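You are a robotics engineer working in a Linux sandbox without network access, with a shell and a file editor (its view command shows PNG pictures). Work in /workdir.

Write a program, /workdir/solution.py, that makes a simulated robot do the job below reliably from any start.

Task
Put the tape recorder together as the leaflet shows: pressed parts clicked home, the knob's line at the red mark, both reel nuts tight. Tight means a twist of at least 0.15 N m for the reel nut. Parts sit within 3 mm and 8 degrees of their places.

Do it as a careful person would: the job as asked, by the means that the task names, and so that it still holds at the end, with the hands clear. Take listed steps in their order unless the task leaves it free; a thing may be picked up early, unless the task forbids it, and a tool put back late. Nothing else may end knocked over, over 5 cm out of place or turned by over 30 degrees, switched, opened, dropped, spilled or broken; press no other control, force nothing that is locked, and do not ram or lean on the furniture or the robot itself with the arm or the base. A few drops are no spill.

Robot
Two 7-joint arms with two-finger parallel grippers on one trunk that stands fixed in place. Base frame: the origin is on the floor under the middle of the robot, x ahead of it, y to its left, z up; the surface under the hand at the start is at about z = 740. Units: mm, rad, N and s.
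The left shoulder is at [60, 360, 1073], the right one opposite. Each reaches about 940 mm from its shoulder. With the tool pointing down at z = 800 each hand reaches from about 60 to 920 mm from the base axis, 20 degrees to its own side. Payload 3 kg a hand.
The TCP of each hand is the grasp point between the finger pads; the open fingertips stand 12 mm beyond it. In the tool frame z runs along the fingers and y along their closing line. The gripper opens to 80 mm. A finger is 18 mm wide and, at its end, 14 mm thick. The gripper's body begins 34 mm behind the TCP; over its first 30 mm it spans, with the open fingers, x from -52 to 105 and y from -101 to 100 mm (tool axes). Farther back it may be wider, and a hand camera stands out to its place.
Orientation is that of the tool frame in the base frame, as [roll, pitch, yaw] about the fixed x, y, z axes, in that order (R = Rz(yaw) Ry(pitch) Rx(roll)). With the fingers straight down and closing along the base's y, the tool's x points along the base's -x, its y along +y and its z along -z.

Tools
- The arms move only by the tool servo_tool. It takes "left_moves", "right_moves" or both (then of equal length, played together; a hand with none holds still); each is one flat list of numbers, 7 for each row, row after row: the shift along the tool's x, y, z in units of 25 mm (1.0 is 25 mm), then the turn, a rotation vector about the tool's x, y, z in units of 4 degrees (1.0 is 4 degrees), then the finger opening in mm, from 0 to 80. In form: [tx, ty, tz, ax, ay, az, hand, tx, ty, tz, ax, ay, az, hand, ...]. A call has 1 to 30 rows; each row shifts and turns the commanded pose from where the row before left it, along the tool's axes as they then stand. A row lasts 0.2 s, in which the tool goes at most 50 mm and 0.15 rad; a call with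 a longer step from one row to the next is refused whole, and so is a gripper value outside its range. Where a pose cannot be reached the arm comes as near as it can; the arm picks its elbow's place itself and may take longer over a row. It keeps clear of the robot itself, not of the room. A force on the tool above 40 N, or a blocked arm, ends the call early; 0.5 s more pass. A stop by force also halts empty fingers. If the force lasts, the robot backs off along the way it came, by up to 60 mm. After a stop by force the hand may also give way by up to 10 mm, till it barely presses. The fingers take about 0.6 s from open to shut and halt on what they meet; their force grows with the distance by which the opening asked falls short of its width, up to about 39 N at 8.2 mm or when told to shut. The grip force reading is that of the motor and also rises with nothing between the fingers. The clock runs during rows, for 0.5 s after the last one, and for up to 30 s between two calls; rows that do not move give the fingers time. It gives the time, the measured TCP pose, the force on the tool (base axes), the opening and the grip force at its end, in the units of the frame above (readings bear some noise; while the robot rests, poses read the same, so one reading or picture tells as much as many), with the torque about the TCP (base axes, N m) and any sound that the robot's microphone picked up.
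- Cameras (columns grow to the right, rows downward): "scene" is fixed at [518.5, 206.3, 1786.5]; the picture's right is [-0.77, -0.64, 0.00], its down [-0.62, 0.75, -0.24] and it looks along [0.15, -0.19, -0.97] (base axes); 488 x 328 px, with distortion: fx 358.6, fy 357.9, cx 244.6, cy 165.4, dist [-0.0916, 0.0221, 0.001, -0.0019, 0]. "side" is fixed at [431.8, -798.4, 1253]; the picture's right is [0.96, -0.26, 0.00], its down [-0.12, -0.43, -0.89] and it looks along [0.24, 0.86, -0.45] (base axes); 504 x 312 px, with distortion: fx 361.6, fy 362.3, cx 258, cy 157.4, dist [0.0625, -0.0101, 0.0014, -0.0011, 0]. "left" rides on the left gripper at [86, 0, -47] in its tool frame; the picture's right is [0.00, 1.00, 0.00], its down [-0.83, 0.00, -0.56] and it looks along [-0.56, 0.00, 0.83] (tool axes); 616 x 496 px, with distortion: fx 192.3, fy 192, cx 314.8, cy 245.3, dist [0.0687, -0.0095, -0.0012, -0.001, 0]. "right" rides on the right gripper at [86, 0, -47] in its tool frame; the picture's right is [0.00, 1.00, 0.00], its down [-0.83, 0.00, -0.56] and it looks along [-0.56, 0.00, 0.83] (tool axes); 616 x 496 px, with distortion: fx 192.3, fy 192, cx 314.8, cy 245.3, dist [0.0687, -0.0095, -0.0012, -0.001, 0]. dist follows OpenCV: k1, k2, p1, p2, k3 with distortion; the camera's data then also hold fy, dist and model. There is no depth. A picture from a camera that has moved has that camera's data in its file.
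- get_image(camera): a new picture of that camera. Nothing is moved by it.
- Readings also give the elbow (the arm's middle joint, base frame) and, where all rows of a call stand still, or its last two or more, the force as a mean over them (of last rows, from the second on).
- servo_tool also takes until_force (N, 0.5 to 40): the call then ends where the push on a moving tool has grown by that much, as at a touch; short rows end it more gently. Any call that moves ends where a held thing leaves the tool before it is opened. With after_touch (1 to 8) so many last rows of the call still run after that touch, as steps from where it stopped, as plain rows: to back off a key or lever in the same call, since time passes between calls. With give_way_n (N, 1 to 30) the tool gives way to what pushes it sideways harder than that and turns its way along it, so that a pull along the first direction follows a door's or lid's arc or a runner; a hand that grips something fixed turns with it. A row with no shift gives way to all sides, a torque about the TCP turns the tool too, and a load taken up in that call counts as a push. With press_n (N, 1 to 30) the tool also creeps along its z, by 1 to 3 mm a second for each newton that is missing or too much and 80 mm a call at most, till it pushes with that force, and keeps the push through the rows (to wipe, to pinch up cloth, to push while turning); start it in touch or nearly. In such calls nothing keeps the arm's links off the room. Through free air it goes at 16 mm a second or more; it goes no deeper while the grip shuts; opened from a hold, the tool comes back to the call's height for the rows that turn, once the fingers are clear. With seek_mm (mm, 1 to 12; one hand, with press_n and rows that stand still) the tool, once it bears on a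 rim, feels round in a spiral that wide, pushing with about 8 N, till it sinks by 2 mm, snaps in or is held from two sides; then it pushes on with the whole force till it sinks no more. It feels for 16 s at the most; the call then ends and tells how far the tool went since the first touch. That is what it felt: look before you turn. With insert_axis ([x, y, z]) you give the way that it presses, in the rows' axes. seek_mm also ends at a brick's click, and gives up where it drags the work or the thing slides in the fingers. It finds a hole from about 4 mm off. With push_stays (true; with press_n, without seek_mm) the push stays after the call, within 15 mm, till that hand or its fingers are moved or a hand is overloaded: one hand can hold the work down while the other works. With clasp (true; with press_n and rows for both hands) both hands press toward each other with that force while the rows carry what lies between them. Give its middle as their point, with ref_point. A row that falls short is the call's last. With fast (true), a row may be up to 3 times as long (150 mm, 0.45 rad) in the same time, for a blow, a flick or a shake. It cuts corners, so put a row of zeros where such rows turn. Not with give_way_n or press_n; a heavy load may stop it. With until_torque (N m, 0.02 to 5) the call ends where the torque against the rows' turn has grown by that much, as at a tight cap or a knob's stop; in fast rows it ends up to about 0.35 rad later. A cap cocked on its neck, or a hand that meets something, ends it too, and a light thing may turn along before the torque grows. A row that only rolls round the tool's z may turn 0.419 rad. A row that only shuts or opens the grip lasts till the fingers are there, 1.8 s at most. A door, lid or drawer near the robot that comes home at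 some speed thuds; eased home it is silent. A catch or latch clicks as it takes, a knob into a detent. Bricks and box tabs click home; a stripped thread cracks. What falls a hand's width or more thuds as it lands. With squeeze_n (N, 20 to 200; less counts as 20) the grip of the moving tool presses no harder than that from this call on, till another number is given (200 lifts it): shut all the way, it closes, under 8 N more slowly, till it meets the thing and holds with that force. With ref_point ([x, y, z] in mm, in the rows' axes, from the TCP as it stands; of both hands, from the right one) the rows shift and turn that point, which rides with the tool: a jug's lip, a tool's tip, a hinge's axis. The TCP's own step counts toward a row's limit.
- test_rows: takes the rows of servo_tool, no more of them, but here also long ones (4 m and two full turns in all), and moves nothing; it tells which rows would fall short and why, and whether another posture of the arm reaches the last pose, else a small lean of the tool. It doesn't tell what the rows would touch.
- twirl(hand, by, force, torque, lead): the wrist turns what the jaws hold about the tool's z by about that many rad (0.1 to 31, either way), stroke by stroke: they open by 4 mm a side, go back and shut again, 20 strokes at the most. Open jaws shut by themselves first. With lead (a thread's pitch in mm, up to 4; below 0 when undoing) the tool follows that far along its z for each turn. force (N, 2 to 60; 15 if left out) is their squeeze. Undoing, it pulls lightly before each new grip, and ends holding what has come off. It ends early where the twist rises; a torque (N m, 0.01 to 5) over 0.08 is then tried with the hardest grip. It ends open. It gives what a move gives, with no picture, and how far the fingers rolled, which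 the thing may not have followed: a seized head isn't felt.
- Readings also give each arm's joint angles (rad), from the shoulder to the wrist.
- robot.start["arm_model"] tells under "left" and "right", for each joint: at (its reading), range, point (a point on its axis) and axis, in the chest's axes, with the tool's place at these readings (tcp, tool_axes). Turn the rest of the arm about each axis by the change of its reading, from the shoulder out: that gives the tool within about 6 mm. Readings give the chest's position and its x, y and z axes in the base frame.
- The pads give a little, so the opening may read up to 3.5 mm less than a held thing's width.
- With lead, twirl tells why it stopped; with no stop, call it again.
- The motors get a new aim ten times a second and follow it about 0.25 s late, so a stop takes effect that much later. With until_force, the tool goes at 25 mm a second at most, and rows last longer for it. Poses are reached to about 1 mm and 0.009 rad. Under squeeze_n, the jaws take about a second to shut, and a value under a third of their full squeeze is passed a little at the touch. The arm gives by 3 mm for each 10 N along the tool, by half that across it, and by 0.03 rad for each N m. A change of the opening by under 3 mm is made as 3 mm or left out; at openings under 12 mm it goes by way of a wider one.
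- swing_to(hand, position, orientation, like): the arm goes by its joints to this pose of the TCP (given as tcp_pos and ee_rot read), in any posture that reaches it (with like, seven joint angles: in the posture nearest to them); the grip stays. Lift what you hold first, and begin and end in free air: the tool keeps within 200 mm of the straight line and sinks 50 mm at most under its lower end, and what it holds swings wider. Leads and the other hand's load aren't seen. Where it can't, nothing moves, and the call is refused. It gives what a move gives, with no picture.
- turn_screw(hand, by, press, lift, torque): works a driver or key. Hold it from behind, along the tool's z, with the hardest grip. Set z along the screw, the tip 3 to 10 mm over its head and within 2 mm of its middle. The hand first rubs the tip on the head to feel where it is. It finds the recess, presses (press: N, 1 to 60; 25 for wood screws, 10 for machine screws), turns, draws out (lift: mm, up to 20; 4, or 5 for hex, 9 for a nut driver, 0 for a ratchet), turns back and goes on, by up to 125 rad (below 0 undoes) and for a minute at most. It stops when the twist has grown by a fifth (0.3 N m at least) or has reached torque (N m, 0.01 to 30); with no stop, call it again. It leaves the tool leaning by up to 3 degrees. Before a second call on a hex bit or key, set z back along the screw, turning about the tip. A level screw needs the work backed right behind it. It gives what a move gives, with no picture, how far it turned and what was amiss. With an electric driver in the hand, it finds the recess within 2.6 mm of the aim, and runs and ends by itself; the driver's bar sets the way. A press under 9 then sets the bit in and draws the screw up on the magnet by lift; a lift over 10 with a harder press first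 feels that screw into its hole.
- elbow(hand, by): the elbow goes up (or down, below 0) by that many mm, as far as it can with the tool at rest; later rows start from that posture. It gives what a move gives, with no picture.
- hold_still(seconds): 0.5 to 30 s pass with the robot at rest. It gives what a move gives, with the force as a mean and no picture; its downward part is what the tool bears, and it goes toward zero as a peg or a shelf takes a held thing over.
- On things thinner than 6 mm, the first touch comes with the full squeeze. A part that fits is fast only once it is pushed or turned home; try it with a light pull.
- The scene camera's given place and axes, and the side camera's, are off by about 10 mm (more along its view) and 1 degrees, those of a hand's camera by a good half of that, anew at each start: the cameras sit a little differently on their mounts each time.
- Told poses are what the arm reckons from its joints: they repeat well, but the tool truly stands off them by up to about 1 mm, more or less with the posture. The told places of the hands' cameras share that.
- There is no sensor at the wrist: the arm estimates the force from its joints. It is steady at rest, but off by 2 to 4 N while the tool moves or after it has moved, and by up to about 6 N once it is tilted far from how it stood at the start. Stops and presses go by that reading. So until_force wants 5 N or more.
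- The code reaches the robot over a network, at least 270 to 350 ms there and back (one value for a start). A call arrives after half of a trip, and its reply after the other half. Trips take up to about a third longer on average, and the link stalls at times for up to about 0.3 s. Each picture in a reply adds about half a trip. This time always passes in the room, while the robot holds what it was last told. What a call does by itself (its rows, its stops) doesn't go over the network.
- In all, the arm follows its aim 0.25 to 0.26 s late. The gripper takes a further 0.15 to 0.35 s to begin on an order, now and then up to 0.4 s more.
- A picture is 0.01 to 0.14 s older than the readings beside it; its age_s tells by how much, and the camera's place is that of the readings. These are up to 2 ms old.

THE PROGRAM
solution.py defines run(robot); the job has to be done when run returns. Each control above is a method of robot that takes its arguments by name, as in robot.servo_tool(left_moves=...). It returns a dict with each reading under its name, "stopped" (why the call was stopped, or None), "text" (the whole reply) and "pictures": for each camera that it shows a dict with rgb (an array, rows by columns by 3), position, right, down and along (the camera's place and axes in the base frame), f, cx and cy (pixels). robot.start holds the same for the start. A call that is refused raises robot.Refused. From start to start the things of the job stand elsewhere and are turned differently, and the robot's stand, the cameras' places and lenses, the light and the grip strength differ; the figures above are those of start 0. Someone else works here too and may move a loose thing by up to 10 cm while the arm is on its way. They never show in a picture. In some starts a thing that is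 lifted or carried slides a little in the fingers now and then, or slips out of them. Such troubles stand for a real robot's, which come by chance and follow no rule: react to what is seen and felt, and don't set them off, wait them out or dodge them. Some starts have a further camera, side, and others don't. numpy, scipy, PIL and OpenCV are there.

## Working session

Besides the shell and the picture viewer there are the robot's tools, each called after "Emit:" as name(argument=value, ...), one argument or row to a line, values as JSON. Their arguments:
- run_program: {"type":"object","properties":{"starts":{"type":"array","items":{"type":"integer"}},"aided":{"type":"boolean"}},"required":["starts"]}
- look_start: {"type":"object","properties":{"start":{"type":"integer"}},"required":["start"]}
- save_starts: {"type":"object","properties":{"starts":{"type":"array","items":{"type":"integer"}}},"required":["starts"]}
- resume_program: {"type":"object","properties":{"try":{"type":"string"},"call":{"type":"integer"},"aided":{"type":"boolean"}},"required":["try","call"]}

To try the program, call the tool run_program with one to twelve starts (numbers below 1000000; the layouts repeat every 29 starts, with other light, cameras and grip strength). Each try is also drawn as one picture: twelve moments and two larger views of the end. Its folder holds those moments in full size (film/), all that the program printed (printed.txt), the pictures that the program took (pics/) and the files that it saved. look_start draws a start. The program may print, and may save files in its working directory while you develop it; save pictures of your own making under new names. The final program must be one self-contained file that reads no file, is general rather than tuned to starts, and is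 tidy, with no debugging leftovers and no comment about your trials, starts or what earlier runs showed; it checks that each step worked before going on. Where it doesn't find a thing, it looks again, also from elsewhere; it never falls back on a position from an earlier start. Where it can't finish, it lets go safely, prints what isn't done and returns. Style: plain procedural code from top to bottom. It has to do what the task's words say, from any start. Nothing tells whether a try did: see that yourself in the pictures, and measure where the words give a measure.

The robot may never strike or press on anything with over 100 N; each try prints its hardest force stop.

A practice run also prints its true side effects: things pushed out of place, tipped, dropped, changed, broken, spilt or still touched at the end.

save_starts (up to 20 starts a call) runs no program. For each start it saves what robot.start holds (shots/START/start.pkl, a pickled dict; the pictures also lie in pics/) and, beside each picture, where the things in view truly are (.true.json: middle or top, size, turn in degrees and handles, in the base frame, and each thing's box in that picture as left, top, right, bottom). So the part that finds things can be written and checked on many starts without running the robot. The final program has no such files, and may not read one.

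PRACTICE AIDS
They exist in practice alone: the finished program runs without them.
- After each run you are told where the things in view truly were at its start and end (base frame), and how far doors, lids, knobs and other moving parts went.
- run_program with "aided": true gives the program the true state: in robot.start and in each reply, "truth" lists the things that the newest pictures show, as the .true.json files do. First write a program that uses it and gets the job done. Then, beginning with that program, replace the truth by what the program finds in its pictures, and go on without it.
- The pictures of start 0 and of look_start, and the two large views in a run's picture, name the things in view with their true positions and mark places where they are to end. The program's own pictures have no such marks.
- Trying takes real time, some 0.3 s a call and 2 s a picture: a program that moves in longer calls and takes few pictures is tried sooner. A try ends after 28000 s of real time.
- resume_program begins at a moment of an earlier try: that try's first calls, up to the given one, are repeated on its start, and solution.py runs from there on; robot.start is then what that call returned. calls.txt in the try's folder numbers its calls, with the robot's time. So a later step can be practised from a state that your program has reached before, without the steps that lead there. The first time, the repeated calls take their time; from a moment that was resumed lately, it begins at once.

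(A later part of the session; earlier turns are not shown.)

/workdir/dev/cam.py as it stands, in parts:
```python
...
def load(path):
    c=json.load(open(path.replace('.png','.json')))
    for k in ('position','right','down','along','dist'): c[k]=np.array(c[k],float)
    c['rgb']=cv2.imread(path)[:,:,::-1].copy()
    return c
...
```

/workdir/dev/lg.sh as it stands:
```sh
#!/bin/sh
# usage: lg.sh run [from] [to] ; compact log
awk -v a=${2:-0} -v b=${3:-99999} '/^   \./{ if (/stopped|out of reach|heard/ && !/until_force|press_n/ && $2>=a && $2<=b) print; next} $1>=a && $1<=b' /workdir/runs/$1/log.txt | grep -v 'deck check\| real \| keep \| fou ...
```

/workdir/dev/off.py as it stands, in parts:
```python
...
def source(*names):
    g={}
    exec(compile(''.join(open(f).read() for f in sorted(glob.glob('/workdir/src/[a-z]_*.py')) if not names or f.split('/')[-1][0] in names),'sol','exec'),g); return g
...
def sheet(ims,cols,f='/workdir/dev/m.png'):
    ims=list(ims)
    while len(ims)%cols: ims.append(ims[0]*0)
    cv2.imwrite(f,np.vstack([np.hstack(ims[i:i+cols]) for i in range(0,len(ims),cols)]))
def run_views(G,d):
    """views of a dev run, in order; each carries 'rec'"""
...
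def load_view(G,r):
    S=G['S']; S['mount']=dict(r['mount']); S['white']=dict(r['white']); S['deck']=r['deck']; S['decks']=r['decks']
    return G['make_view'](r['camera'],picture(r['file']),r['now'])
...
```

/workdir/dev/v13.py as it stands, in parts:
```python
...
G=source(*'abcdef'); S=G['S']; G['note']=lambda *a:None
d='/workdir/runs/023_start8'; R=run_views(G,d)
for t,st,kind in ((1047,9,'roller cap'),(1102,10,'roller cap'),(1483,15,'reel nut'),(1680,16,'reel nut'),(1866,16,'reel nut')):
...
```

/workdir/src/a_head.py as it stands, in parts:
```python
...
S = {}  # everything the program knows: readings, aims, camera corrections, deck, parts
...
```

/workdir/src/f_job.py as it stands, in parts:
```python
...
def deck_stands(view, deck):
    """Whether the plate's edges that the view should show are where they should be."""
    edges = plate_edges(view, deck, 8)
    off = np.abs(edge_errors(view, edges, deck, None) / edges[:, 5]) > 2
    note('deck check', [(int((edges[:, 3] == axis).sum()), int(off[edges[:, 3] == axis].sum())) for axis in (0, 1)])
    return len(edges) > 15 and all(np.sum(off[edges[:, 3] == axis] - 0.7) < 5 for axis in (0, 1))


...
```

```bash
cd /workdir; W=190 dev/lg.sh 025_start42 | grep -n 'block' | head -70
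```

```text
17:126 shift head block right [659. 24. 169.] 0 [ 670. -243.39] yaw -11 50 0 0 8
18:137 confirm head block 0.96 [-0.7 0.2] 0.6 E [-0.7 0.4] 0.1 tilt 0 z 749.0
19:144 took head block miss [-0.5 0.2 0.2] w 21.4
20:151 put head block 0.1
21:154 confirm head block 0.9 [-0.3 -0. ] -0.1 E [-0.8 -0.5] -0.1 tilt 0 z 749.0
46:348 mount head block right [ 670. -243. -130.] yaw 140 180 10
47:357 confirm head block 0.81 [0.3 1. ] 179.2 E [-0.5 0.4] 179.1 tilt 0 z 749.0
48:357 mount head block right [ 670. -242. 49.] yaw 139 0 9
49:361 confirm head block 0.79 [ 0.2 -0.3] 180.0 E [-0.3 0.1] -1.0 tilt 0 z 749.0
50:361 mount head block right [ 670. -243. 229.] yaw 139 180 10
51:365 confirm head block 0.85 [ 0.1 -0.1] -179.9 E [-0.2 0. ] 179.1 tilt 0 z 749.0
52:365 mount head block right [ 670. -243. 49.] yaw 139 0 10
53:369 confirm head block 0.86 [-0.6 0.2] 0.4 E [-0.8 0.2] 179.5 tilt 0 z 749.0
54:376 took head block miss [ 0.3 -0.1 0.5] w 47.4
55:382 in hand head block E [-0.2 -0.4] 179.6 tilt 0 z 844.0 expected z 843.4
56:389 touch head block 8.2 [0.5, -0.5, 0.9]
57:405 pressed head block 0.0 False
58:418 put head block 0.1
59:421 confirm head block 0.81 [-1.2 0.5] 179.8 E [-1. -0.3] -0.7 tilt 0 z 749.0
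60:430 places head block [(0.9, ([ 670., -242., 45.]), 740.0), (0.38, ([ 652., -260., 45.]), 740.0)]
61:450 stances head block [(0.98, 0), (0.23, 180), (0.21, 90)]
62:450 examined head block 0.98 [ 669.15 -242.44 228.91] 740.0 0 E [-0.3 -0.5] -1.1 tilt 0 z 749.0
63:450 ORACLE good head block truth [666.0, -239.0, 749.0] -130.0 0 740.0 mine True [ 669.15 -242.44 228.91] 0 740.0
66:496 mount head block right [ 669. -242. 229.] yaw 139 180 9
67:505 confirm head block 0.9 [-0.8 0.1] -180.0 E [-1.1 -0.5] 179.0 tilt 0 z 749.0
68:505 mount head block right [ 668. -242. 49.] yaw 139 0 9
69:509 confirm head block 0.98 [ 0.5 -0.6] 1.2 E [-0.6 -1.1] -179.8 tilt 0 z 749.0
70:516 took head block miss [-0.1 0.2 0. ] w 47.4
71:522 in hand head block E [0.6 0.4] -179.4 tilt 0 z 844.0 expected z 843.1
72:527 touch head block 8.1 [1.2, -0.4, 2.4]
73:544 pressed head block 0.1 False
74:556 put head block 0.1
75:559 confirm head block 0.97 [-1.4 -0.1] 179.0 E [-1.1 -0.1] -0.8 tilt 0 z 749.0
76:567 places head block [(0.9, ([ 668., -243., 45.]), 740.0), (0.39, ([ 710., -407., 90.]), 740.0)]
77:587 stances head block [(0.99, 0), (0.49, 180), (0.19, 90)]
78:587 examined head block 0.99 [ 668.11 -243.31 229.33] 740.0 0 E [-0.3 -0.4] -0.7 tilt 0 z 749.0
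79:587 ORACLE good head block truth [665.0, -240.0, 749.0] -130.0 0 740.0 mine True [ 668.11 -243.31 229.33] 0 740.0
82:634 mount head block right [ 668. -243. 229.] yaw 139 180 9
83:644 confirm head block 0.82 [-0.2 0.1] -179.9 E [-0.6 -0.3] 179.4 tilt 0 z 749.0
84:644 mount head block right [ 668. -243. 49.] yaw 139 0 9
85:648 confirm head block 0.83 [-0.2 0.2] 0.3 E [-0.8 -0.2] 179.7 tilt 0 z 749.0
86:654 took head block miss [-0.3 -0.2 -0.7] w 47.6
87:661 in hand head block E [ 1.2 -0.8] 179.8 tilt 0 z 843.0 expected z 843.0
88:667 touch head block 7.9 [1.9, 0.3, 1.0]
89:683 pressed head block -0.3 False
90:697 put head block 0.0
91:700 confirm head block 0.89 [-0.6 -0.1] 0.3 E [-0.4 -0.2] 179.9 tilt 0 z 749.0
92:708 places head block [(0.9, ([ 668., -243., 45.]), 740.0), (0.38, ([ 708., -397., 112.]), 740.0)]
93:728 stances head block [(0.95, 0), (0.53, 180), (0.2, 90)]
94:728 examined head block 0.95 [ 667.79 -242.96 230. ] 740.0 0 E [ 0.3 -0.1] -0.0 tilt 0 z 749.0
95:728 ORACLE good head block truth [664.0, -240.0, 749.0] -130.0 0 740.0 mine True [ 667.79 -242.96 230. ] 0 740.0
98:775 mount head block right [ 668. -243. 230.] yaw 140 180 8
99:784 confirm head block 0.82 [-0.5 0.1] 179.6 E [-0.2 0. ] 179.6 tilt 0 z 749.0
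100:784 mount head block right [ 667. -243. 410.] yaw 140 0 8
101:788 confirm head block 0.78 [-0. 0.1] -0.4 E [-0.2 0.1] 179.2 tilt 0 z 749.0
102:795 took head block miss [0. 0.2 0.7] w 47.4
103:802 in hand head block E [ 1. -0.4] 179.7 tilt 1 z 843.0 expected z 842.3
104:806 touch head block 8.2 [1.2, -0.4, 2.0]
105:822 pressed head block -0.3 False
106:835 put head block 0.1
107:838 confirm head block 0.82 [-1.6 0.2] 179.4 E [-0.8 0.3] -1.5 tilt 0 z 749.0
108:846 places head block [(0.92, ([ 666., -242., 45.]), 740.0), (0.38, ([ 710., -408., 90.]), 740.0)]
109:866 stances head block [(1.0, 0), (0.5, 180), (0.15, 90)]
110:866 examined head block 1.0 [ 666.16 -242.92 229.55] 740.0 0 E [-0.3 -0. ] -0.4 tilt 0 z 749.0
111:866 ORACLE good head block truth [663.0, -240.0, 749.0] -130.0 0 740.0 mine True [ 666.16 -242.92 229.55] 0 740.0
```

```bash
cd /workdir; W=170 dev/lg.sh 025_start54 0 300 | grep 'confirm\|exam\|ORACLE'; grep ' found ' runs/025_start54/log.txt | sed 's/np.float[0-9]*//g; s/array//g; s/  */ /g'; python - <<'E'
import sys; sys.path.insert(0,'dev')
from off import *
import glob
for d in sorted(glob.glob('runs/025_*')):
    s=pickle.load(open(d+'/state1.pkl','rb')); print(d,s['mount'],s['deck'],s['white'])
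E
```

```text
54 confirm reel platter 1.0 [-1.6 -0.6] 0 E [-0.5 -0.9] 0.0 tilt 0 z 745.0
73 confirm reel platter 1.0 [ 0.3 -0.3] 0 E [0.3 0.3] 0.0 tilt 0 z 745.0
79 confirm reel platter 0.97 [-1.4 -0.4] 0 E [-0. -0.9] 0.0 tilt 0 z 745.0
98 confirm reel platter 0.88 [0.1 0.5] 0 E [ 0.1 -0.9] 0.0 tilt 0 z 745.0
108 confirm head block 0.02 [-0.5 -3.2] 0 E [-61.3 -68.6] -2.3 tilt 0 z 749.0
138 examined head block 0.98 [718.47 26.2 219.06] 740.0 0 E [ 0.6 -1.3] 0.1 tilt 0 z 749.0
138 ORACLE good head block truth [715.0, 31.0, 749.0] -141.0 0 740.0 mine True [718.47 26.2 219.06] 0 740.0
154 confirm head block 1.0 [-1.5 1.4] -1.5 E [-0.8 0.1] -1.4 tilt 0 z 749.0
174 confirm head block 0.91 [-0.2 -1.8] 1.1 E [-0.7 -1.1] 2.1 tilt 0 z 749.0
184 confirm pinch roller 0.83 [-2.9 3.4] 0 E [-1.2 3.2] 0.0 tilt 0 z 747.0
200 confirm pinch roller 0.73 [ 0.3 -0.7] 0 E [-2.7 1.9] 0.0 tilt 0 z 747.0
206 confirm guide roller 0.74 [-5.8 0.4] 0 E [-5.3 0.3] 0.0 tilt 0 z 747.0
211 confirm guide roller 0.9 [0.4 0.8] 0 E [-5. 1.1] 0.0 tilt 0 z 747.0
228 confirm guide roller 0.78 [ 0.9 -0.3] 0 E [-3.1 2.3] 0.0 tilt 0 z 747.0
237 confirm roller cap 0.92 [-2.3 -2.3] 0 E [-1.4 -1.7] 0.0 tilt 0 z 746.0
251 confirm roller cap 0.85 [2.7 1.1] 0 E [-1.3 -1.3] 0.0 tilt 0 z 746.0
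258 confirm roller cap 0.75 [ 0.1 -0.7] 0 E [ 1.1 -0.4] 0.0 tilt 0 z 746.0
286 confirm roller cap 1.0 [0.8 0.7] 0 E [-0.2 1.3] 0.0 tilt 0 z 746.0
296 confirm roller cap 0.71 [-4.8 0.9] 0 E [-4.1 0.8] 0.0 tilt 0 z 746.0
22 found full reel [((0.81), ([ 861.8, -203.2, 46.4]))]
22 found empty reel [((0.82), ([775.9, 300.3, 2.2]))]
22 found reel platter [((0.94), ([609.1, 56.7, 0. ])), ((0.92), ([675.4, 177.5, 0. ]))]
22 found head cover [((0.92), ([ 687.5, -142.9, 14.7]))]
22 found head block [((0.68), ([657.1, -37.8, 216.7]))]
22 found pinch roller [((0.57), ([569.7, 134.8, 0. ]))]
22 found speed knob [((0.74), ([ 603.2, -172. , 0.5]))]
22 found reel nut [((0.85), ([ 693.1, -239.3, -0. ])), ((0.81), ([676.9, 305.6, -0. ]))]
22 found guide roller [((0.56), ([722.5, 117. , 0. ])), ((0.51), ([827.6, 404.2, 0. ]))]
22 found roller cap [((0.76), ([574. , -52.4, -0. ])), ((0.67), ([733. , 77.3, -0. ])), ((0.64), ([689.7, 118.8, -0. ]))]
runs/025_start38 {'left': array([ 2.53, -2.6 , -6.71, -0.67,  0.24, -0.23]), 'right': array([-0.55, -0.65,  3.51,  1.29, -1.  , -0.75])} [858.26 -47.56 -90.87] {'left': array([169.28, 170.39, 168.  ], dtype=float32), 'right': array([149.12, 148.13, 142.94], dtype=float32)}
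runs/025_start40 {'left': array([-3.21,  2.58, -6.44,  0.46,  0.95,  0.3 ]), 'right': array([ 0.08, -1.73, -1.94, -0.14,  0.65,  1.01])} [885.55 106.65 -88.18] {'left': array([181.48, 175.24, 166.88], dtype=float32), 'right': array([156.27, 149.82, 144.63], dtype=float32)}
runs/025_start41 {'left': array([ 0.56,  2.77, -3.08, -0.95, -0.23,  0.07]), 'right': array([  1.64,   5.75, -10.01,   0.83,   0.91,   0.4 ])} [876.29  19.95 -90.52] {'left': array([161.98, 164.23, 161.44], dtype=float32), 'right': array([170.87, 171.69, 164.03], dtype=float32)}
runs/025_start42 {'left': array([-1.36,  4.55, -2.29,  0.52, -0.25,  0.61]), 'right': array([-3.82, -2.64, -0.34, -0.34,  0.45, -0.32])} [842.6    6.61 -86.54] {'left': array([173.74, 171.71, 176.73], dtype=float32), 'right': array([169.2 , 167.68, 169.16], dtype=float32)}
runs/025_start43 {'left': array([ 2.14,  3.61, -2.14,  1.04,  1.  ,  0.05]), 'right': array([-7.39, -1.33,  2.95, -0.64,  0.04,  1.37])} [872.84  51.26 -93.78] {'left': array([156.56, 148.26, 136.71], dtype=float32), 'right': array([134.11, 121.11, 108.44], dtype=float32)}
runs/025_start45 {'left': array([ 2.2 ,  1.5 ,  8.8 , -0.6 , -0.74, -0.13]), 'right': array([ 7.92,  2.41, -5.62,  0.91,  1.02,  1.23])} [854.39  10.21 -90.11] {'left': array([175.15, 174.26, 173.94], dtype=float32), 'right': array([166.45, 171.41, 165.07], dtype=float32)}
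runs/025_start47 {'left': array([-1.1 , -4.45,  3.65,  0.76,  0.3 ,  0.83]), 'right': array([ 3.01,  1.4 , -3.39,  0.18,  0.33, -0.23])} [872.69 -31.6  -89.03] {'left': array([176.92, 167.62, 159.27], dtype=float32), 'right': array([165.39, 160.65, 154.78], dtype=float32)}
runs/025_start49 {'left': array([ 2.21,  5.93,  2.28, -1.13,  0.13,  0.3 ]), 'right': array([-3.67, -0.37,  9.09, -0.31,  0.91,  0.13])} [898.86  78.73 -83.67] {'left': array([146.57, 142.68, 128.24], dtype=float32), 'right': array([154.51, 137.22, 117.97], dtype=float32)}
runs/025_start52 {'left': array([-2.21,  2.45, -8.47,  0.04,  0.52,  0.32]), 'right': array([ -2.08,  -2.8 , -10.39,   0.68,  -0.68,  -0.73])} [899.78  94.91 -87.1 ] {'left': array([156.52, 154.27, 148.96], dtype=float32), 'right': array([187.58, 180.09, 169.78], dtype=float32)}
runs/025_start54 {'left': array([-2.23, -8.69,  3.04,  0.37, -0.73,  0.63]), 'right': array([ 4.82,  5.55, 11.58, -1.  , -0.13,  0.93])} [879.57  71.6  -91.98] {'left': array([143.86, 137.36, 129.06], dtype=float32), 'right': array([143.92, 134.2 , 124.34], dtype=float32)}
runs/025_start55 {'left': array([-6.55,  1.5 , -2.51,  0.35, -0.18, -0.12]), 'right': array([  1.84,   0.21, -14.27,  -0.7 ,  -0.94,   0.37])} [870.92 -94.06 -94.79] {'left': array([155.12, 156.66, 148.69], dtype=float32), 'right': array([158.09, 152.11, 143.45], dtype=float32)}
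runs/025_start57 {'left': array([-0.91, -4.03,  0.99,  0.33, -0.15,  0.92]), 'right': array([ 1.55, -3.02,  6.73, -1.4 ,  0.49,  0.24])} [883.84  67.89 -93.1 ] {'left': array([161.36, 157.15, 151.15], dtype=float32), 'right': array([164.62, 163.6 , 155.15], dtype=float32)}
```

```bash
cd /workdir/dev; cat > v14.py <<'E'
from off import *
G=source(*'abc'); S=G['S']; G['note']=lambda *a:None
d='/workdir/runs/'+sys.argv[1]; R=run_views(G,d); s=pickle.load(open(d+'/state1.pkl','rb'))
ims=[]
for i in map(int,sys.argv[2:]):
    r=R[i]; v=load_view(G,r); S['mount']=s['mount']; deck=r['deck'] if r['deck'] is not None else s['deck']
    im=np.clip(v['rgb'][:,:,::-1]*1.2,0,255).astype(np.uint8).copy()
    e=G['plate_edges'](v,deck,8); err=G['edge_errors'](v,e,deck,None)
    px=cv2.projectPoints(e[:,:3].copy(),np.zeros(3),np.zeros(3),v['K'],v['dist'])[0][:,0]
    for p,x in zip(px,err): cv2.circle(im,tuple(p.round().astype(int)),1,(0,255,0) if abs(x)<0.7 else (0,0,255) if x>0 else (255,0,0),-1)
    cv2.putText(im,'%d %s %.0f'%(i,r['camera'],r['t']),(5,15),0,0.5,(0,255,255)); ims.append(im); print(i,r['t'],np.median(np.abs(err)))
sheet(ims,3 if len(ims)>4 else 2)
E
python v14.py 025_start54 0 2 4 6 8 10
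```

```text
0 1.9 0.2260404028896705
2 6.0 0.24064646262756612
4 10.2 0.16192575895666228
6 14.3 0.1479198959181925
8 18.3 0.13541987148485574
10 22.2 0.14992518880614045
```

View /workdir/dev/m.png

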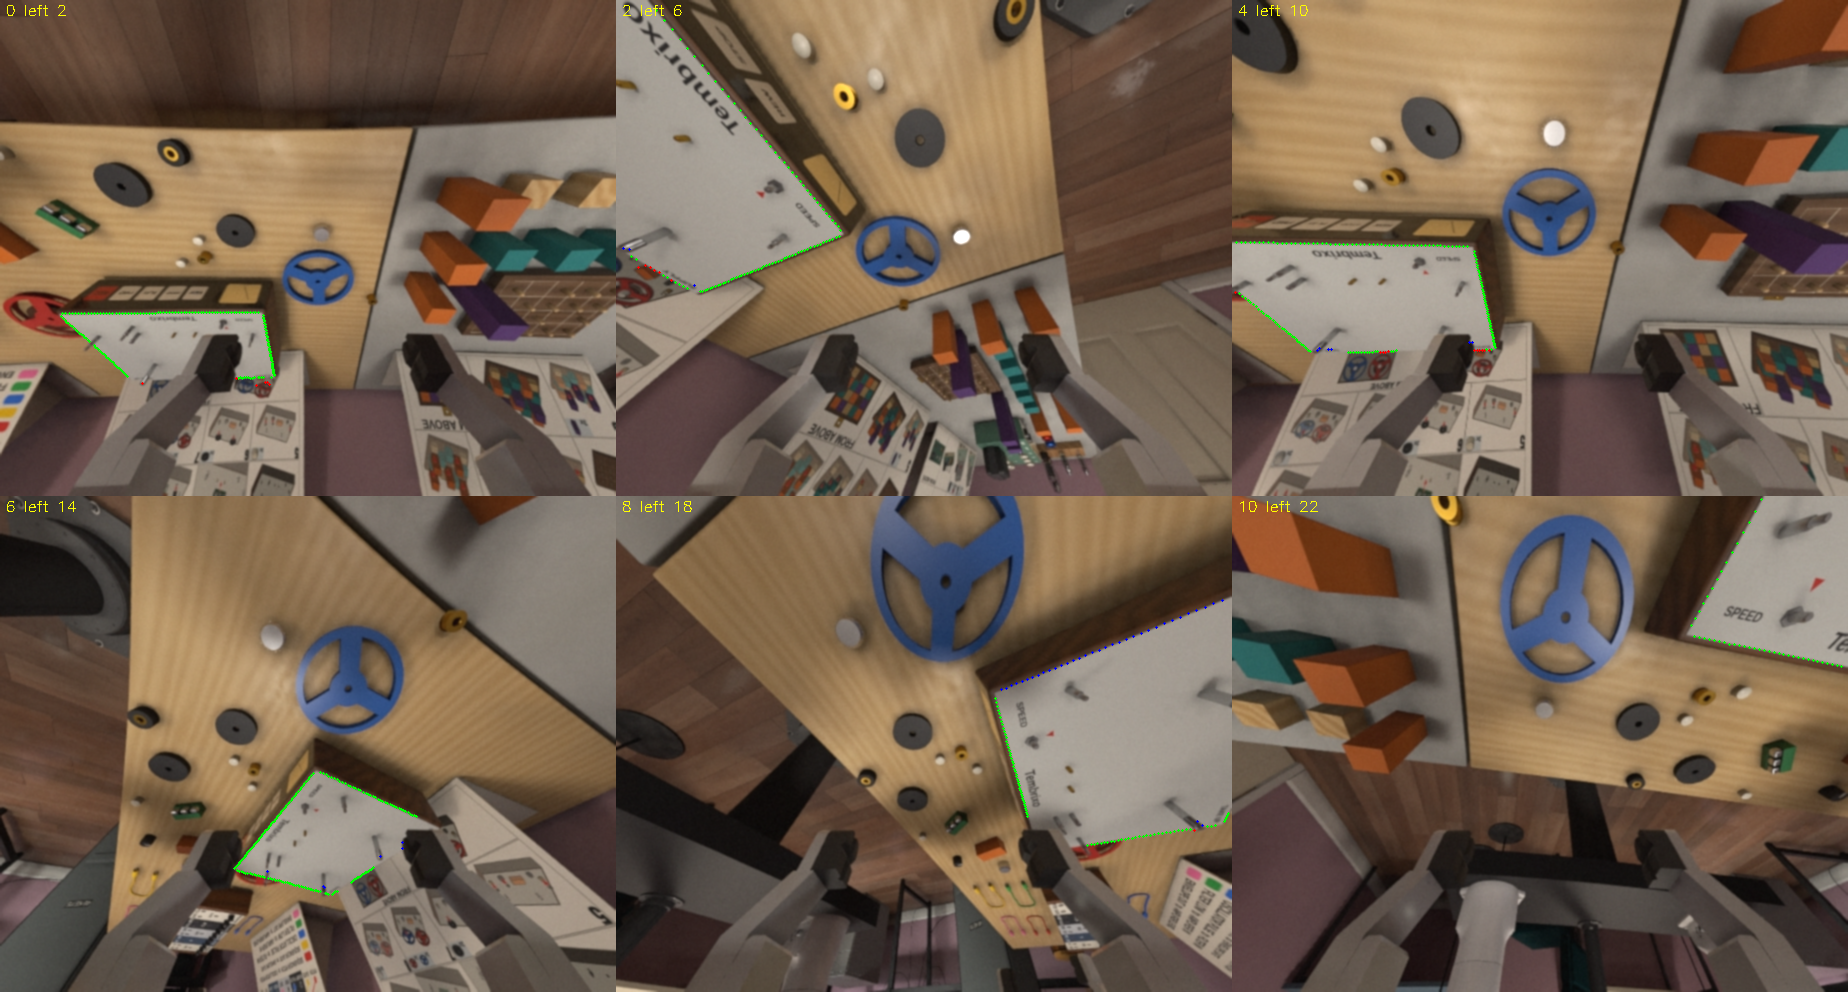

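```bash
cd /workdir/dev; cat > v15.py <<'E'
from off import *
G=source(*'abc'); S=G['S']; G['note']=lambda *a:None
d='/workdir/runs/025_start54'; R=run_views(G,d); s=pickle.load(open(d+'/state1.pkl','rb'))
for hand in ('left','right'):
    V=[load_view(G,r) for r in R[:12] if r['camera']==hand]
    S['mount']={h:np.zeros(6) for h in G['HANDS']}
    g=G['search_deck'](V); print(hand,g)
    for reach in (18,8,3,2,18,8,3,2):
        p,e=G['calibrate'](hand,[(V,g)],(reach,)); g=p[0]
        out=[]
        for v in V:
            E=G['plate_edges'](v,g,8); err=G['edge_errors'](v,E,g,None)
            out.append([round(float(np.median(err[(E[:,3]==a)&(E[:,4]==b)])),1) for a in (0,1) for b in (-1,1) if ((E[:,3]==a)&(E[:,4]==b)).sum()>8])
        print(reach,S['mount'][hand],g,round(e,2),out)
E
python v15.py
```

```text
left [895.  60. -90.]
18 [-2.16 -8.81  2.88  0.31 -0.83  0.83] [879.2   70.95 -92.18] 0.21 [[0.2, 0.0, 0.3, 0.6], [-0.1, -0.0, 0.6], [0.3, -0.0, 0.0, 0.5], [0.4, 0.1, 0.2, 0.3], [-0.5, 0.1, -0.0], [0.5, 0.4]]
8 [-2.29 -8.77  2.9   0.36 -0.75  0.68] [879.48  71.31 -92.02] 0.2 [[0.3, -0.0, 0.3, 0.4], [-0.2, -0.1, 0.6], [0.2, 0.1, -0.1, 0.5], [0.4, 0.1, 0.2, 0.2], [-0.6, 0.0, -0.0], [0.5, -0.0]]
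3 [-2.22 -8.69  3.05  0.37 -0.74  0.64] [879.54  71.59 -91.98] 0.17 [[0.2, -0.0, 0.3, 0.4], [-0.3, -0.1, 0.6], [0.1, 0.1, -0.1, 0.5], [0.2, 0.1, 0.1, 0.2], [-1.0, 0.0, -0.1], [0.2, 0.1]]
2 [-2.23 -8.69  3.04  0.37 -0.73  0.63] [879.57  71.6  -91.98] 0.17 [[0.2, -0.1, 0.3, 0.4], [-0.3, -0.1, 0.6], [0.1, 0.1, -0.1, 0.5], [0.2, 0.1, 0.1, 0.2], [-1.0, 0.0, -0.0], [0.2, 0.1]]
18 [-2.3  -8.74  2.83  0.36 -0.74  0.7 ] [879.47  71.25 -92.04] 0.21 [[0.3, -0.0, 0.3, 0.4], [-0.2, -0.1, 0.6], [0.2, 0.0, -0.0, 0.5], [0.4, 0.1, 0.2, 0.2], [-0.6, 0.1, -0.0], [0.5, -0.0]]
8 [-2.27 -8.77  2.91  0.35 -0.76  0.7 ] [879.45  71.27 -92.03] 0.2 [[0.2, -0.0, 0.3, 0.4], [-0.2, -0.1, 0.6], [0.2, 0.1, -0.0, 0.5], [0.4, 0.1, 0.2, 0.2], [-0.6, 0.0, -0.0], [0.5, 0.0]]
3 [-2.22 -8.69  3.05  0.37 -0.73  0.64] [879.56  71.59 -91.98] 0.17 [[0.2, -0.1, 0.3, 0.4], [-0.3, -0.1, 0.5], [0.1, 0.1, -0.1, 0.5], [0.2, 0.0, 0.1, 0.2], [-1.0, 0.0, -0.1], [0.2, 0.1]]
2 [-2.23 -8.69  3.04  0.37 -0.73  0.63] [879.57  71.61 -91.98] 0.17 [[0.2, -0.1, 0.3, 0.4], [-0.3, -0.1, 0.6], [0.1, 0.1, -0.1, 0.5], [0.2, 0.1, 0.1, 0.2], [-1.0, 0.0, -0.0], [0.2, 0.1]]
right [875.  65. -90.]
18 [ 4.8   6.03 10.78 -0.82 -0.13  0.78] [879.99  72.04 -91.77] 0.23 [[0.1, 0.4, 0.1, 0.5], [-0.5, -0.2, 0.3], [-0.0, 0.3, 0.2, 0.1], [-0.1, 0.2, -0.1, 0.4], [0.5, -0.2, 0.0], [-1.1, -0.1]]
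8 [ 4.8   5.62 11.55 -0.99 -0.12  0.91] [880.2   71.74 -92.  ] 0.19 [[0.1, 0.4, 0.1, 0.6], [-0.4, -0.2, 0.1], [0.0, 0.3, -0.0, 0.1], [-0.0, 0.2, -0.1, 0.3], [0.0, -0.1, 0.2], [0.1, 0.1]]
3 [ 4.83  5.55 11.58 -1.   -0.14  0.94] [880.24  71.64 -92.01] 0.18 [[0.1, 0.4, 0.1, 0.6], [-0.5, -0.2, 0.1], [0.0, 0.2, 0.0, 0.1], [-0.0, 0.2, -0.1, 0.2], [0.0, -0.1, 0.3], [0.1, 0.0]]
2 [ 4.82  5.55 11.58 -1.   -0.13  0.93] [880.21  71.67 -92.  ] 0.18 [[0.1, 0.4, 0.1, 0.6], [-0.5, -0.2, 0.1], [0.0, 0.3, 0.0, 0.1], [-0.0, 0.2, -0.1, 0.3], [0.0, -0.1, 0.2], [0.1, 0.0]]
18 [ 4.8   5.62 11.51 -0.99 -0.13  0.91] [880.18  71.77 -91.98] 0.2 [[0.1, 0.4, 0.1, 0.6], [-0.4, -0.2, 0.1], [0.0, 0.3, -0.0, 0.1], [0.0, 0.2, -0.1, 0.3], [0.1, -0.1, 0.2], [-0.0, 0.1]]
8 [ 4.8   5.62 11.53 -0.99 -0.12  0.91] [880.2   71.76 -92.  ] 0.19 [[0.1, 0.4, 0.1, 0.6], [-0.4, -0.2, 0.1], [0.0, 0.3, 0.0, 0.1], [-0.0, 0.2, -0.1, 0.2], [0.1, -0.1, 0.2], [0.1, 0.1]]
3 [ 4.83  5.55 11.58 -1.   -0.14  0.94] [880.24  71.65 -92.01] 0.17 [[0.1, 0.4, 0.1, 0.6], [-0.5, -0.2, 0.1], [0.0, 0.3, 0.0, 0.1], [-0.0, 0.2, -0.1, 0.2], [0.0, -0.1, 0.3], [0.1, 0.0]]
2 [ 4.82  5.53 11.59 -1.01 -0.13  0.92] [880.19  71.67 -92.  ] 0.18 [[0.1, 0.4, 0.1, 0.7], [-0.5, -0.2, 0.1], [0.0, 0.3, 0.0, 0.1], [-0.0, 0.2, -0.1, 0.2], [0.0, -0.1, 0.2], [0.1, 0.0]]
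```

```bash
cd /workdir/dev; python - <<'E'
from off import *
G=source(*'abc'); S=G['S']
R=run_views(G,'/workdir/runs/025_start54')
for i,r in enumerate(R):
    if 350<r['t']<390 or i<2:
        c=json.load(open(r['file'][:-4]+'.json')); v=load_view(G,r)
        print(i,r['t'],r['camera'],v['tcp'],((np.array(c['position'])-v['tcp'])@v['tool']).round(2),(v['axes']@v['tool']).round(3).ravel(),c['f'],c['fy'],c['cx'],c['cy'],c['dist'],c.get('age_s'))
E
python v14.py 025_start54 $(python - <<'E'
from off import *
G=source(*'abc'); R=run_views(G,'/workdir/runs/025_start54'); print(*[i for i,r in enumerate(R) if 354<r['t']<370][:6])
E
)
```

```text
0 1.9 left [620.5 300.5 959.5] [ 85.7   -0.23 -47.87] [ 0.    1.   -0.   -0.83  0.   -0.56 -0.56  0.    0.83] 192.3 192.0 314.8 245.3 [0.0687, -0.0095, -0.0012, -0.001, 0] 0.122
1 1.9 right [ 620.2 -159.8  959.6] [ 87.5   -0.88 -47.2 ] [-0.    1.   -0.   -0.83 -0.   -0.56 -0.56  0.    0.83] 192.3 192.0 314.8 245.3 [0.0687, -0.0095, -0.0012, -0.001, 0] 0.135
41 354.8 left [833.4 191.3 863.6] [ 85.73   0.23 -47.64] [ 0.    1.   -0.   -0.83 -0.   -0.56 -0.56  0.    0.83] 192.3 192.0 314.8 245.3 [0.0687, -0.0095, -0.0012, -0.001, 0] 0.121
42 359.4 left [833.4 192.  930.7] [ 85.73   0.23 -47.24] [ 0.    1.   -0.   -0.83  0.   -0.56 -0.56  0.    0.83] 192.3 192.0 314.8 245.3 [0.0687, -0.0095, -0.0012, -0.001, 0] 0.11
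43 359.4 right [825.5 -43.6 930.2] [ 87.2    0.69 -47.78] [ 0.    1.   -0.   -0.82  0.   -0.56 -0.56  0.    0.82] 192.3 192.0 314.8 245.3 [0.0687, -0.0095, -0.0012, -0.001, 0] 0.134
44 363.5 left [640.  243.4 930.3] [ 85.2    0.44 -47.6 ] [-0.    1.   -0.   -0.83 -0.   -0.56 -0.56 -0.    0.83] 192.3 192.0 314.8 245.3 [0.0687, -0.0095, -0.0012, -0.001, 0] 0.112
45 363.5 right [639.8 -96.1 930.1] [ 87.1   -0.74 -47.4 ] [-0.    1.   -0.   -0.82 -0.   -0.56 -0.56  0.    0.83] 192.3 192.0 314.8 245.3 [0.0687, -0.0095, -0.0012, -0.001, 0] 0.128
46 368.5 left [833.1 193.8 862.5] [ 85.57   0.46 -47.73] [-0.    1.   -0.   -0.83 -0.   -0.56 -0.56  0.    0.83] 192.3 192.0 314.8 245.3 [0.0687, -0.0095, -0.0012, -0.001, 0] 0.103
47 368.5 right [826.5 -42.8 863.1] [ 87.15   0.82 -47.86] [-0.    1.    0.   -0.83  0.   -0.56 -0.56 -0.    0.83] 192.3 192.0 314.8 245.3 [0.0687, -0.0095, -0.0012, -0.001, 0] 0.136
48 373.7 left [833.9 193.2 930.8] [ 85.79   0.44 -47.2 ] [-0.    1.   -0.   -0.83 -0.   -0.56 -0.56  0.    0.83] 192.3 192.0 314.8 245.3 [0.0687, -0.0095, -0.0012, -0.001, 0] 0.121
49 373.7 right [826.7 -42.7 930.4] [ 87.3    0.91 -47.28] [-0.    1.    0.   -0.83  0.   -0.56 -0.56 -0.    0.83] 192.3 192.0 314.8 245.3 [0.0687, -0.0095, -0.0012, -0.001, 0] 0.108
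50 377.8 left [639.9 243.7 930.6] [ 85.19   0.16 -47.33] [-0.    1.   -0.   -0.83 -0.   -0.56 -0.56  0.    0.83] 192.3 192.0 314.8 245.3 [0.0687, -0.0095, -0.0012, -0.001, 0] 0.116
51 377.8 right [639.8 -96.8 930. ] [ 87.21  -0.8  -47.18] [ 0.    1.    0.   -0.83  0.   -0.56 -0.56  0.    0.83] 192.3 192.0 314.8 245.3 [0.0687, -0.0095, -0.0012, -0.001, 0] 0.126
52 382.7 left [833.7 192.9 862.9] [ 85.44   0.06 -47.9 ] [ 0.    1.   -0.   -0.83 -0.   -0.56 -0.56  0.    0.83] 192.3 192.0 314.8 245.3 [0.0687, -0.0095, -0.0012, -0.001, 0] 0.128
53 382.7 right [826.1 -42.7 862.5] [ 87.23   0.81 -48.09] [ 0.    1.    0.   -0.83  0.   -0.56 -0.56 -0.    0.83] 192.3 192.0 314.8 245.3 [0.0687, -0.0095, -0.0012, -0.001, 0] 0.127
54 387.9 left [833.4 192.7 929.9] [ 85.78   0.26 -48.2 ] [ 0.    1.   -0.   -0.83 -0.   -0.56 -0.56  0.    0.83] 192.3 192.0 314.8 245.3 [0.0687, -0.0095, -0.0012, -0.001, 0] 0.115
55 387.9 right [825.7 -42.7 930.5] [ 86.93   0.84 -47.57] [ 0.    1.    0.   -0.83  0.   -0.56 -0.56 -0.    0.83] 192.3 192.0 314.8 245.3 [0.0687, -0.0095, -0.0012, -0.001, 0] 0.112
41 354.8 3.563663177176079
42 359.4 2.0680867987737224
43 359.4 0.5303745821994594
44 363.5 2.4595316668926017
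45 363.5 1.61563988292203
46 368.5 1.3915353840286453
```

View /workdir/dev/m.png

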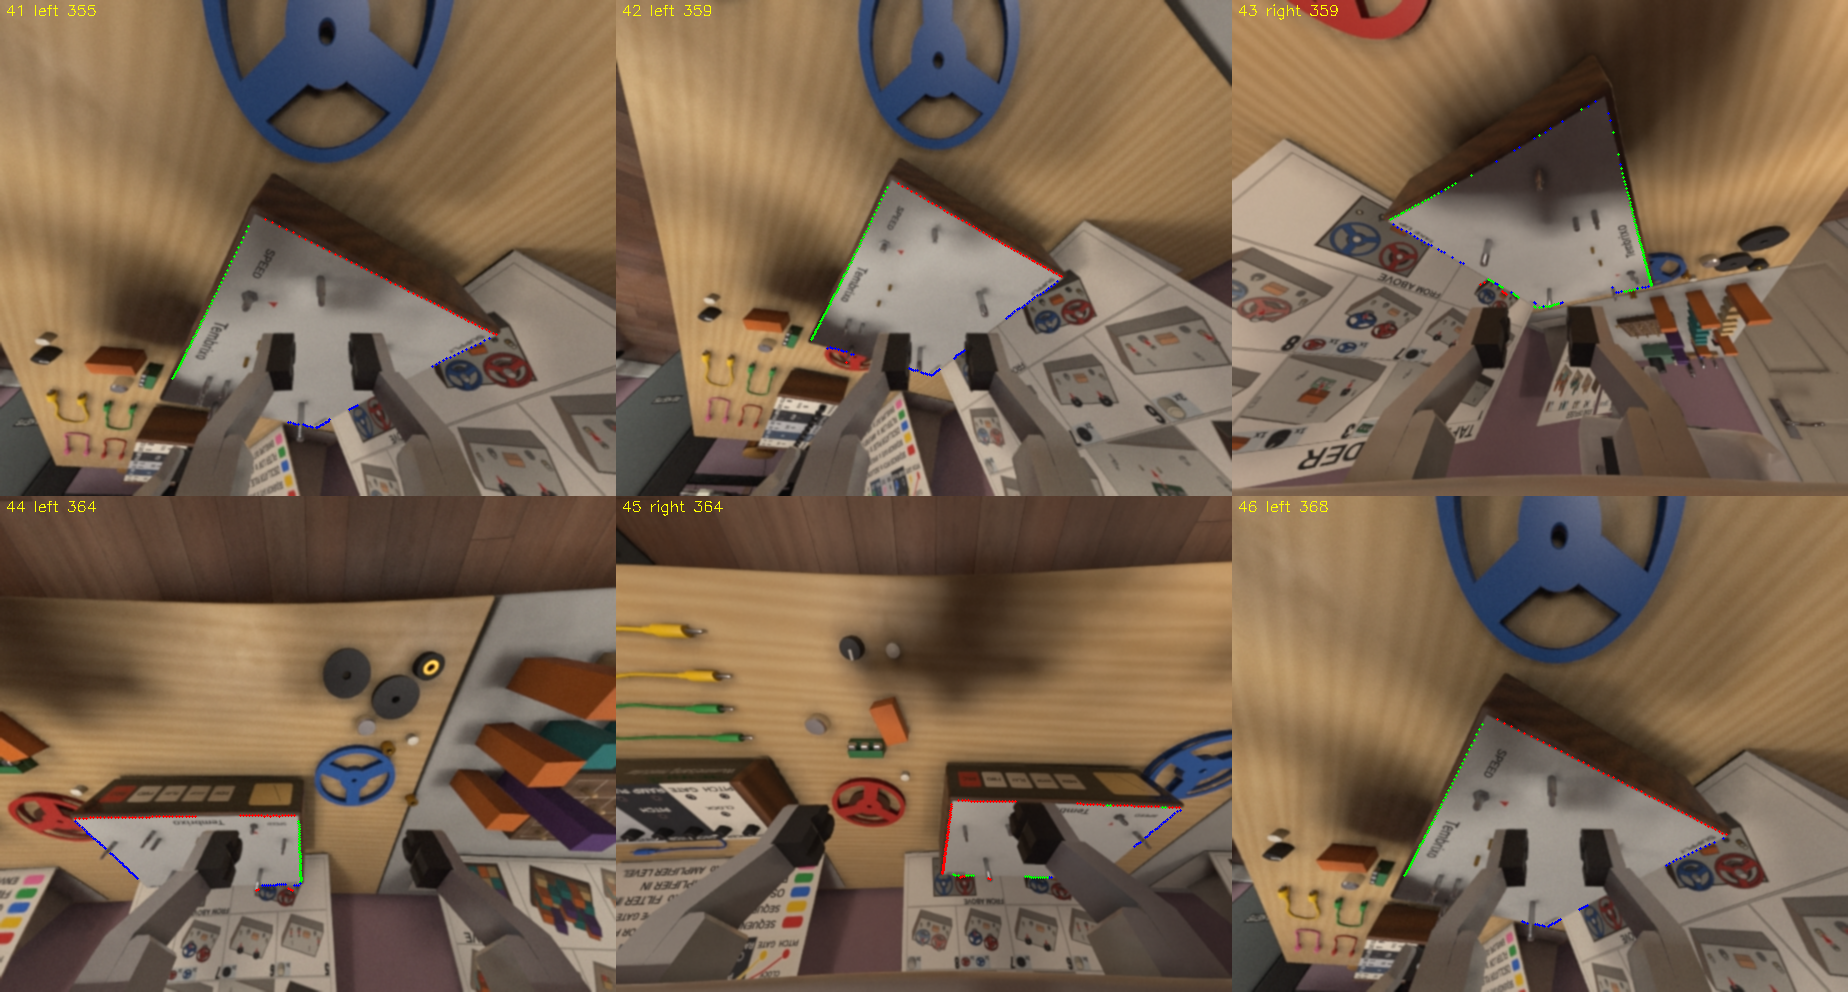

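```bash
cd /workdir/dev; cat > v15.py <<'E'
from off import *
G=source(*'abc'); S=G['S']; G['note']=lambda *a:None
d='/workdir/runs/025_start54'; R=run_views(G,d); s=pickle.load(open(d+'/state1.pkl','rb'))
for hand in ('left','right'):
  for a,b in ((0,25),(25,150),(150,345),(350,390),(390,430),(430,490)):
    V=[load_view(G,r) for r in R if r['camera']==hand and a<r['t']<b]
    if len(V)<2: continue
    S['mount']=dict(s['mount']); g=s['deck']
    p,e=G['calibrate'](hand,[(V,g)],(12,8,3,2)); g=p[0]; out=[]
    for v in V[:6]:
        E=G['plate_edges'](v,g,8); err=G['edge_errors'](v,E,g,None)
        out.append([round(float(np.median(err[(E[:,3]==a)&(E[:,4]==b)])),1) for a in (0,1) for b in (-1,1) if ((E[:,3]==a)&(E[:,4]==b)).sum()>8])
    print(hand,a,b,len(V),S['mount'][hand],g,round(e,2),out)
print([(r['t'],[t['centre'] for t in r['truth'] if t['name']=='tape recorder']) for r in R[::8] if r['truth']])
E
python v15.py; cat ../runs/025_start54/log.txt | awk '$2>95 && $2<112' | cut -c1-200
```

```text
left 0 25 6 [-2.24 -8.68  3.03  0.37 -0.72  0.63] [879.58  71.6  -91.98] 0.18 [[0.2, -0.1, 0.3, 0.4], [-0.3, -0.1, 0.6], [0.1, 0.1, -0.1, 0.5], [0.2, 0.1, 0.1, 0.2], [-1.0, 0.1, -0.0], [0.2, 0.1]]
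left 25 150 6 [-0.   -2.58  4.01  0.87 -0.74 -0.5 ] [886.58  71.38 -90.63] 0.12 [[], [], [], [], [-0.0, -0.0], []]
left 150 345 11 [ 20.94  -2.67   3.42   0.12 -32.92  48.48] [ 687.11   23.91 -125.02] 0.12 [[], [], [], [], [], []]
left 350 390 8 [ -6.97 -10.94  -3.17   0.4    0.98  -1.65] [878.7   77.59 -90.2 ] 0.14 [[0.0, 0.0, 0.1], [0.1, -0.3, 0.1, 0.0], [-0.1, -0.0, 0.1, 0.6], [-0.1, 0.0, 0.1], [-0.2, -0.1, 0.1, 0.0], [0.1, -0.0, -0.0, 0.7]]
left 390 430 8 [ 0.14 -3.4   1.26  0.59 -1.71  2.28] [879.63  69.02 -92.97] 0.17 [[-0.1, -0.3, 0.2, 0.2], [0.2, -0.0, -0.1], [-0.2, -0.1, 0.1, 0.2], [0.0, 0.1, 0.0, 0.3], [-0.1, -0.1, 0.5], [-0.1, -0.1, 0.2, 0.0]]
left 430 490 13 [-2.44 -7.57 -0.28  0.24 -0.52  0.45] [879.79  73.45 -91.75] 0.19 [[0.3, -0.3, 0.2, -0.4], [0.3, -0.1, 0.4, 0.4], [-0.0, -0.1, 0.7], [0.4, -0.4, 0.1, 0.1], [-0.1, 0.1, 0.4, 0.3], [-0.1, 0.5, -0.2, 0.4]]
right 0 25 6 [ 4.83  5.55 11.58 -1.   -0.13  0.93] [880.23  71.66 -92.01] 0.18 [[0.1, 0.4, 0.1, 0.6], [-0.5, -0.2, 0.1], [0.0, 0.2, 0.0, 0.1], [-0.0, 0.2, -0.1, 0.2], [0.0, -0.1, 0.2], [0.1, 0.0]]
right 25 150 3 [ 3.51  6.39 11.34 -0.67  1.12 -0.69] [877.86  75.62 -90.78] 0.07 [[], [0.0], [0.0, -0.0, -0.0, -0.0]]
right 150 345 6 [-0. -0.  0. -0. -0. -0.] [838.87 -36.93  -1.83] 0.0 [[], [], [], [], [], []]
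right 350 390 7 [ 5.09  7.34 11.11 -0.75  0.31  0.39] [878.89  73.48 -91.65] 0.15 [[-0.4, -0.2, 0.2, -0.0], [-0.0, 0.0, 0.0, 0.1], [0.4, 0.1, -0.2, 0.3], [-0.3, -0.0, -0.1, 0.3], [0.1, -0.0, 0.1, 0.2], [0.4, 0.1, 0.0, 0.1]]
right 390 430 8 [ 5.24  7.39 11.49 -0.78  0.32  0.39] [878.99  73.61 -91.62] 0.14 [[-0.1, 0.2, -0.0, 0.1], [0.3, 0.1, -0.3, 0.2], [-0.2, -0.7, 0.2, 0.1], [-0.0, -0.1, 0.1, 0.1], [0.5, -0.0, -0.0, 0.2], [-0.4, -0.0, 0.2, 0.0]]
right 430 490 12 [ 4.4   6.65 10.51 -0.89  0.09  0.62] [879.57  71.8  -91.78] 0.21 [[-0.1, -0.6, 0.1, 0.2], [0.0, 0.2, 0.1, 0.4], [0.2, 0.1, 0.1], [0.8, -0.2, -0.3, 0.4], [-0.1, 0.1, 0.6, 0.0], [-0.2, -0.3, -0.1, 0.2]]
[(1.9, [[880.0, 72.0, 792.0]]), (18.3, [[880.0, 72.0, 792.0]]), (108.4, [[880.0, 72.0, 792.0]]), (200.1, [[880.0, 72.0, 792.0]]), (296.3, [[880.0, 72.0, 792.0]]), (349.8, [[880.0, 72.0, 792.0]]), (373.7, [[880.0, 72.0, 792.0]]), (392.2, [[880.0, 72.0, 792.0]]), (411.4, [[880.0, 72.0, 792.0]]), (431.1, [[880.0, 72.0, 792.0]]), (446.5, [[880.0, 72.0, 792.0]]), (465.2, [[880.0, 72.0, 792.0]]), (483.2, [[880.0, 72.0, 792.0]])]
   . 95.3  l p[639.7, 337.1, 755.2] F[0.0, 0.3, 3.2] w52.8
   . 96.8  l p[639.7, 337.0, 755.2] F[0.1, 0.2, 3.4] w64.7
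   . 98.3  l p[640.0, 336.7, 785.8] F[0.4, 1.1, 1.3] w64.7
   . 104.1  l p[470.6, 400.3, 990.7] F[0.6, 0.1, 1.8] w64.7
   . 108.4  r p[654.8, -34.3, 782.2] F[-1.0, -0.3, -2.3] w33.3
```

```bash
cd /workdir/dev; cat > st1.py <<'E'
import re,glob,sys,numpy as np
for d in sorted(sum([glob.glob('/workdir/runs/%s_*'%a) for a in sys.argv[1:]],[])):
    E={}; phase=0; hand='l'; decks=[]; chk=[]
    for l in open(d+'/log.txt'):
        m=re.match(r'   \. \S+ (?:\{.*\})? ?(l|r) p',l)
        if m: hand=m.group(1)
        if re.match(r'\d+ deck (left|right)',l): phase=1; decks.append(re.sub(r'\s+',' ',l.split('] ')[1]+l.split('] ')[-1][:0])[:60])
        m=re.match(r'\d+ confirm (.*?) (\d\.\d+) .*TRUTH err \[(.*?)\]',l)
        if m and float(m.group(2))>0.6 and 'full' not in l and 'empty' not in l: E.setdefault((phase,hand),[]).append(np.hypot(*map(float,m.group(3).split())))
    print(d[14:],*['%s%d %.1f/%.1f'%(h,p,np.median(e),max(e)) for (p,h),e in sorted(E.items())],decks[:2])
E
python st1.py 024 025
```

```text
024_start0 l0 0.6/1.2 r0 1.0/3.8 l1 0.5/1.4 r1 0.8/1.0 ['0.15 [-4.24 5.09 12.4 -0.48 -0.52 -0.36] ', '0.18 [ 0.73 -0.37 -3.41 0.13 -1.04 0.02] ']
024_start4 l0 0.8/1.4 r0 1.3/2.5 l1 1.0/1.6 r1 0.6/1.3 ['0.15 [ 0.8 -2.15 -0.85 -0.16 0.37 0.62] ', '0.21 [ 2.62 4.11 -5.92 1.04 0.81 0.45] ']
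024_start6 l0 0.9/2.5 r0 0.9/1.9 l1 0.5/1.5 r1 0.6/1.3 ['0.22 [-4.35 -2.12 5.83 -0.24 -0.44 0.16] ', '0.21 [ 1.08 -4.45 7.76 0.2 -0.3 -0. ] ']
024_start7 l0 0.6/0.8 r0 1.3/2.5 l1 0.6/1.1 r1 1.2/1.6 ['0.12 [-2.16 6.23 1.41 -0.7 -0.61 0.49] ', '0.25 [ 1.34 -1.69 3.7 0.54 0.48 -0. ] ']
025_start38 l0 0.9/2.1 r0 0.6/2.4 l1 1.1/1.1 ['0.18 [ 2.29 -1.61 -7.48 -0.38 0.23 -0.19] ', '0.15 [-0.85 -0.56 3.33 1.33 -0.9 -0.86] ']
025_start40 l0 0.7/1.6 r0 2.4/2.6 l1 0.7/0.8 r1 0.7/1.5 ['0.16 [-2.98 2.81 -6.7 0.51 0.88 0.38] ', '0.18 [-0.34 -1.47 -2.15 -0.02 0.74 0.97] ']
025_start41 l0 0.7/1.2 r0 0.9/1.4 l1 0.9/1.2 r1 0.9/1.5 ['0.17 [ 0.59 3.06 -3.48 -0.84 -0.2 0.03] ', '0.19 [ 1.46 5.5 -9.91 0.73 0.91 0.41] ']
025_start42 l0 0.8/1.5 r0 0.8/1.1 l1 0.9/1.1 r1 0.7/1.6 ['0.2 [-1.44 4.69 -2.49 0.57 -0.21 0.49] ', '0.17 [-3.98 -3.15 0.08 -0.52 0.53 -0.44] ']
025_start43 l0 0.7/1.6 r0 1.3/2.1 l1 0.5/0.8 r1 1.3/2.1 ['0.17 [ 2.07 2.73 -1.48 0.79 0.98 0.09] ', '0.19 [-7.83 -0.62 2.29 -0.45 0.13 1.26] ']
025_start45 l0 1.0/2.4 r0 1.1/1.8 l1 1.1/1.6 r1 0.8/1.2 ['0.2 [ 2.16 1.52 8.66 -0.55 -0.69 -0.22] ', '0.21 [ 7.54 1.82 -5.7 0.71 0.91 1.48] ']
025_start47 l0 0.5/1.7 r0 0.8/1.1 l1 0.6/1.2 r1 0.6/1.0 ['0.2 [-0.98 -4.16 3.09 0.87 0.29 0.83] ', '0.2 [ 2.82 1.06 -3.29 0.14 0.38 -0.27] ']
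025_start49 l0 1.2/2.0 r0 1.1/1.9 l1 0.6/1.0 r1 0.6/1.8 ['0.23 [ 1.85 6.37 1.65 -0.99 0.31 0.05] ', '0.16 [-4.01 0.35 8.66 -0.1 0.93 0.1 ] ']
025_start52 l0 0.7/1.4 r0 1.0/2.2 l1 0.6/1.2 r1 0.6/0.8 ['0.23 [-2.28 2.78 -9.17 0.19 0.59 0.16] ', '0.2 [ -1.58 -1.62 -11.35 0.95 -0.84 -0.67] ']
025_start54 l0 3.4/5.3 r0 1.3/2.2 []
025_start55 l0 0.7/1.3 r0 0.7/1.2 l1 0.6/1.0 r1 0.8/1.0 ['0.22 [-6.53 1.46 -2.33 0.29 -0.2 -0.11] ', '0.18 [ 1.53 0.14 -14.26 -0.7 -0.87 0.33] ']
025_start57 l0 0.7/2.4 r0 0.7/1.6 l1 0.9/2.2 r1 1.1/1.7 ['0.14 [-0.94 -3.93 0.76 0.38 -0.12 0.84] ', '0.18 [ 1.38 -2.69 6.32 -1.36 0.56 0.04] ']
```

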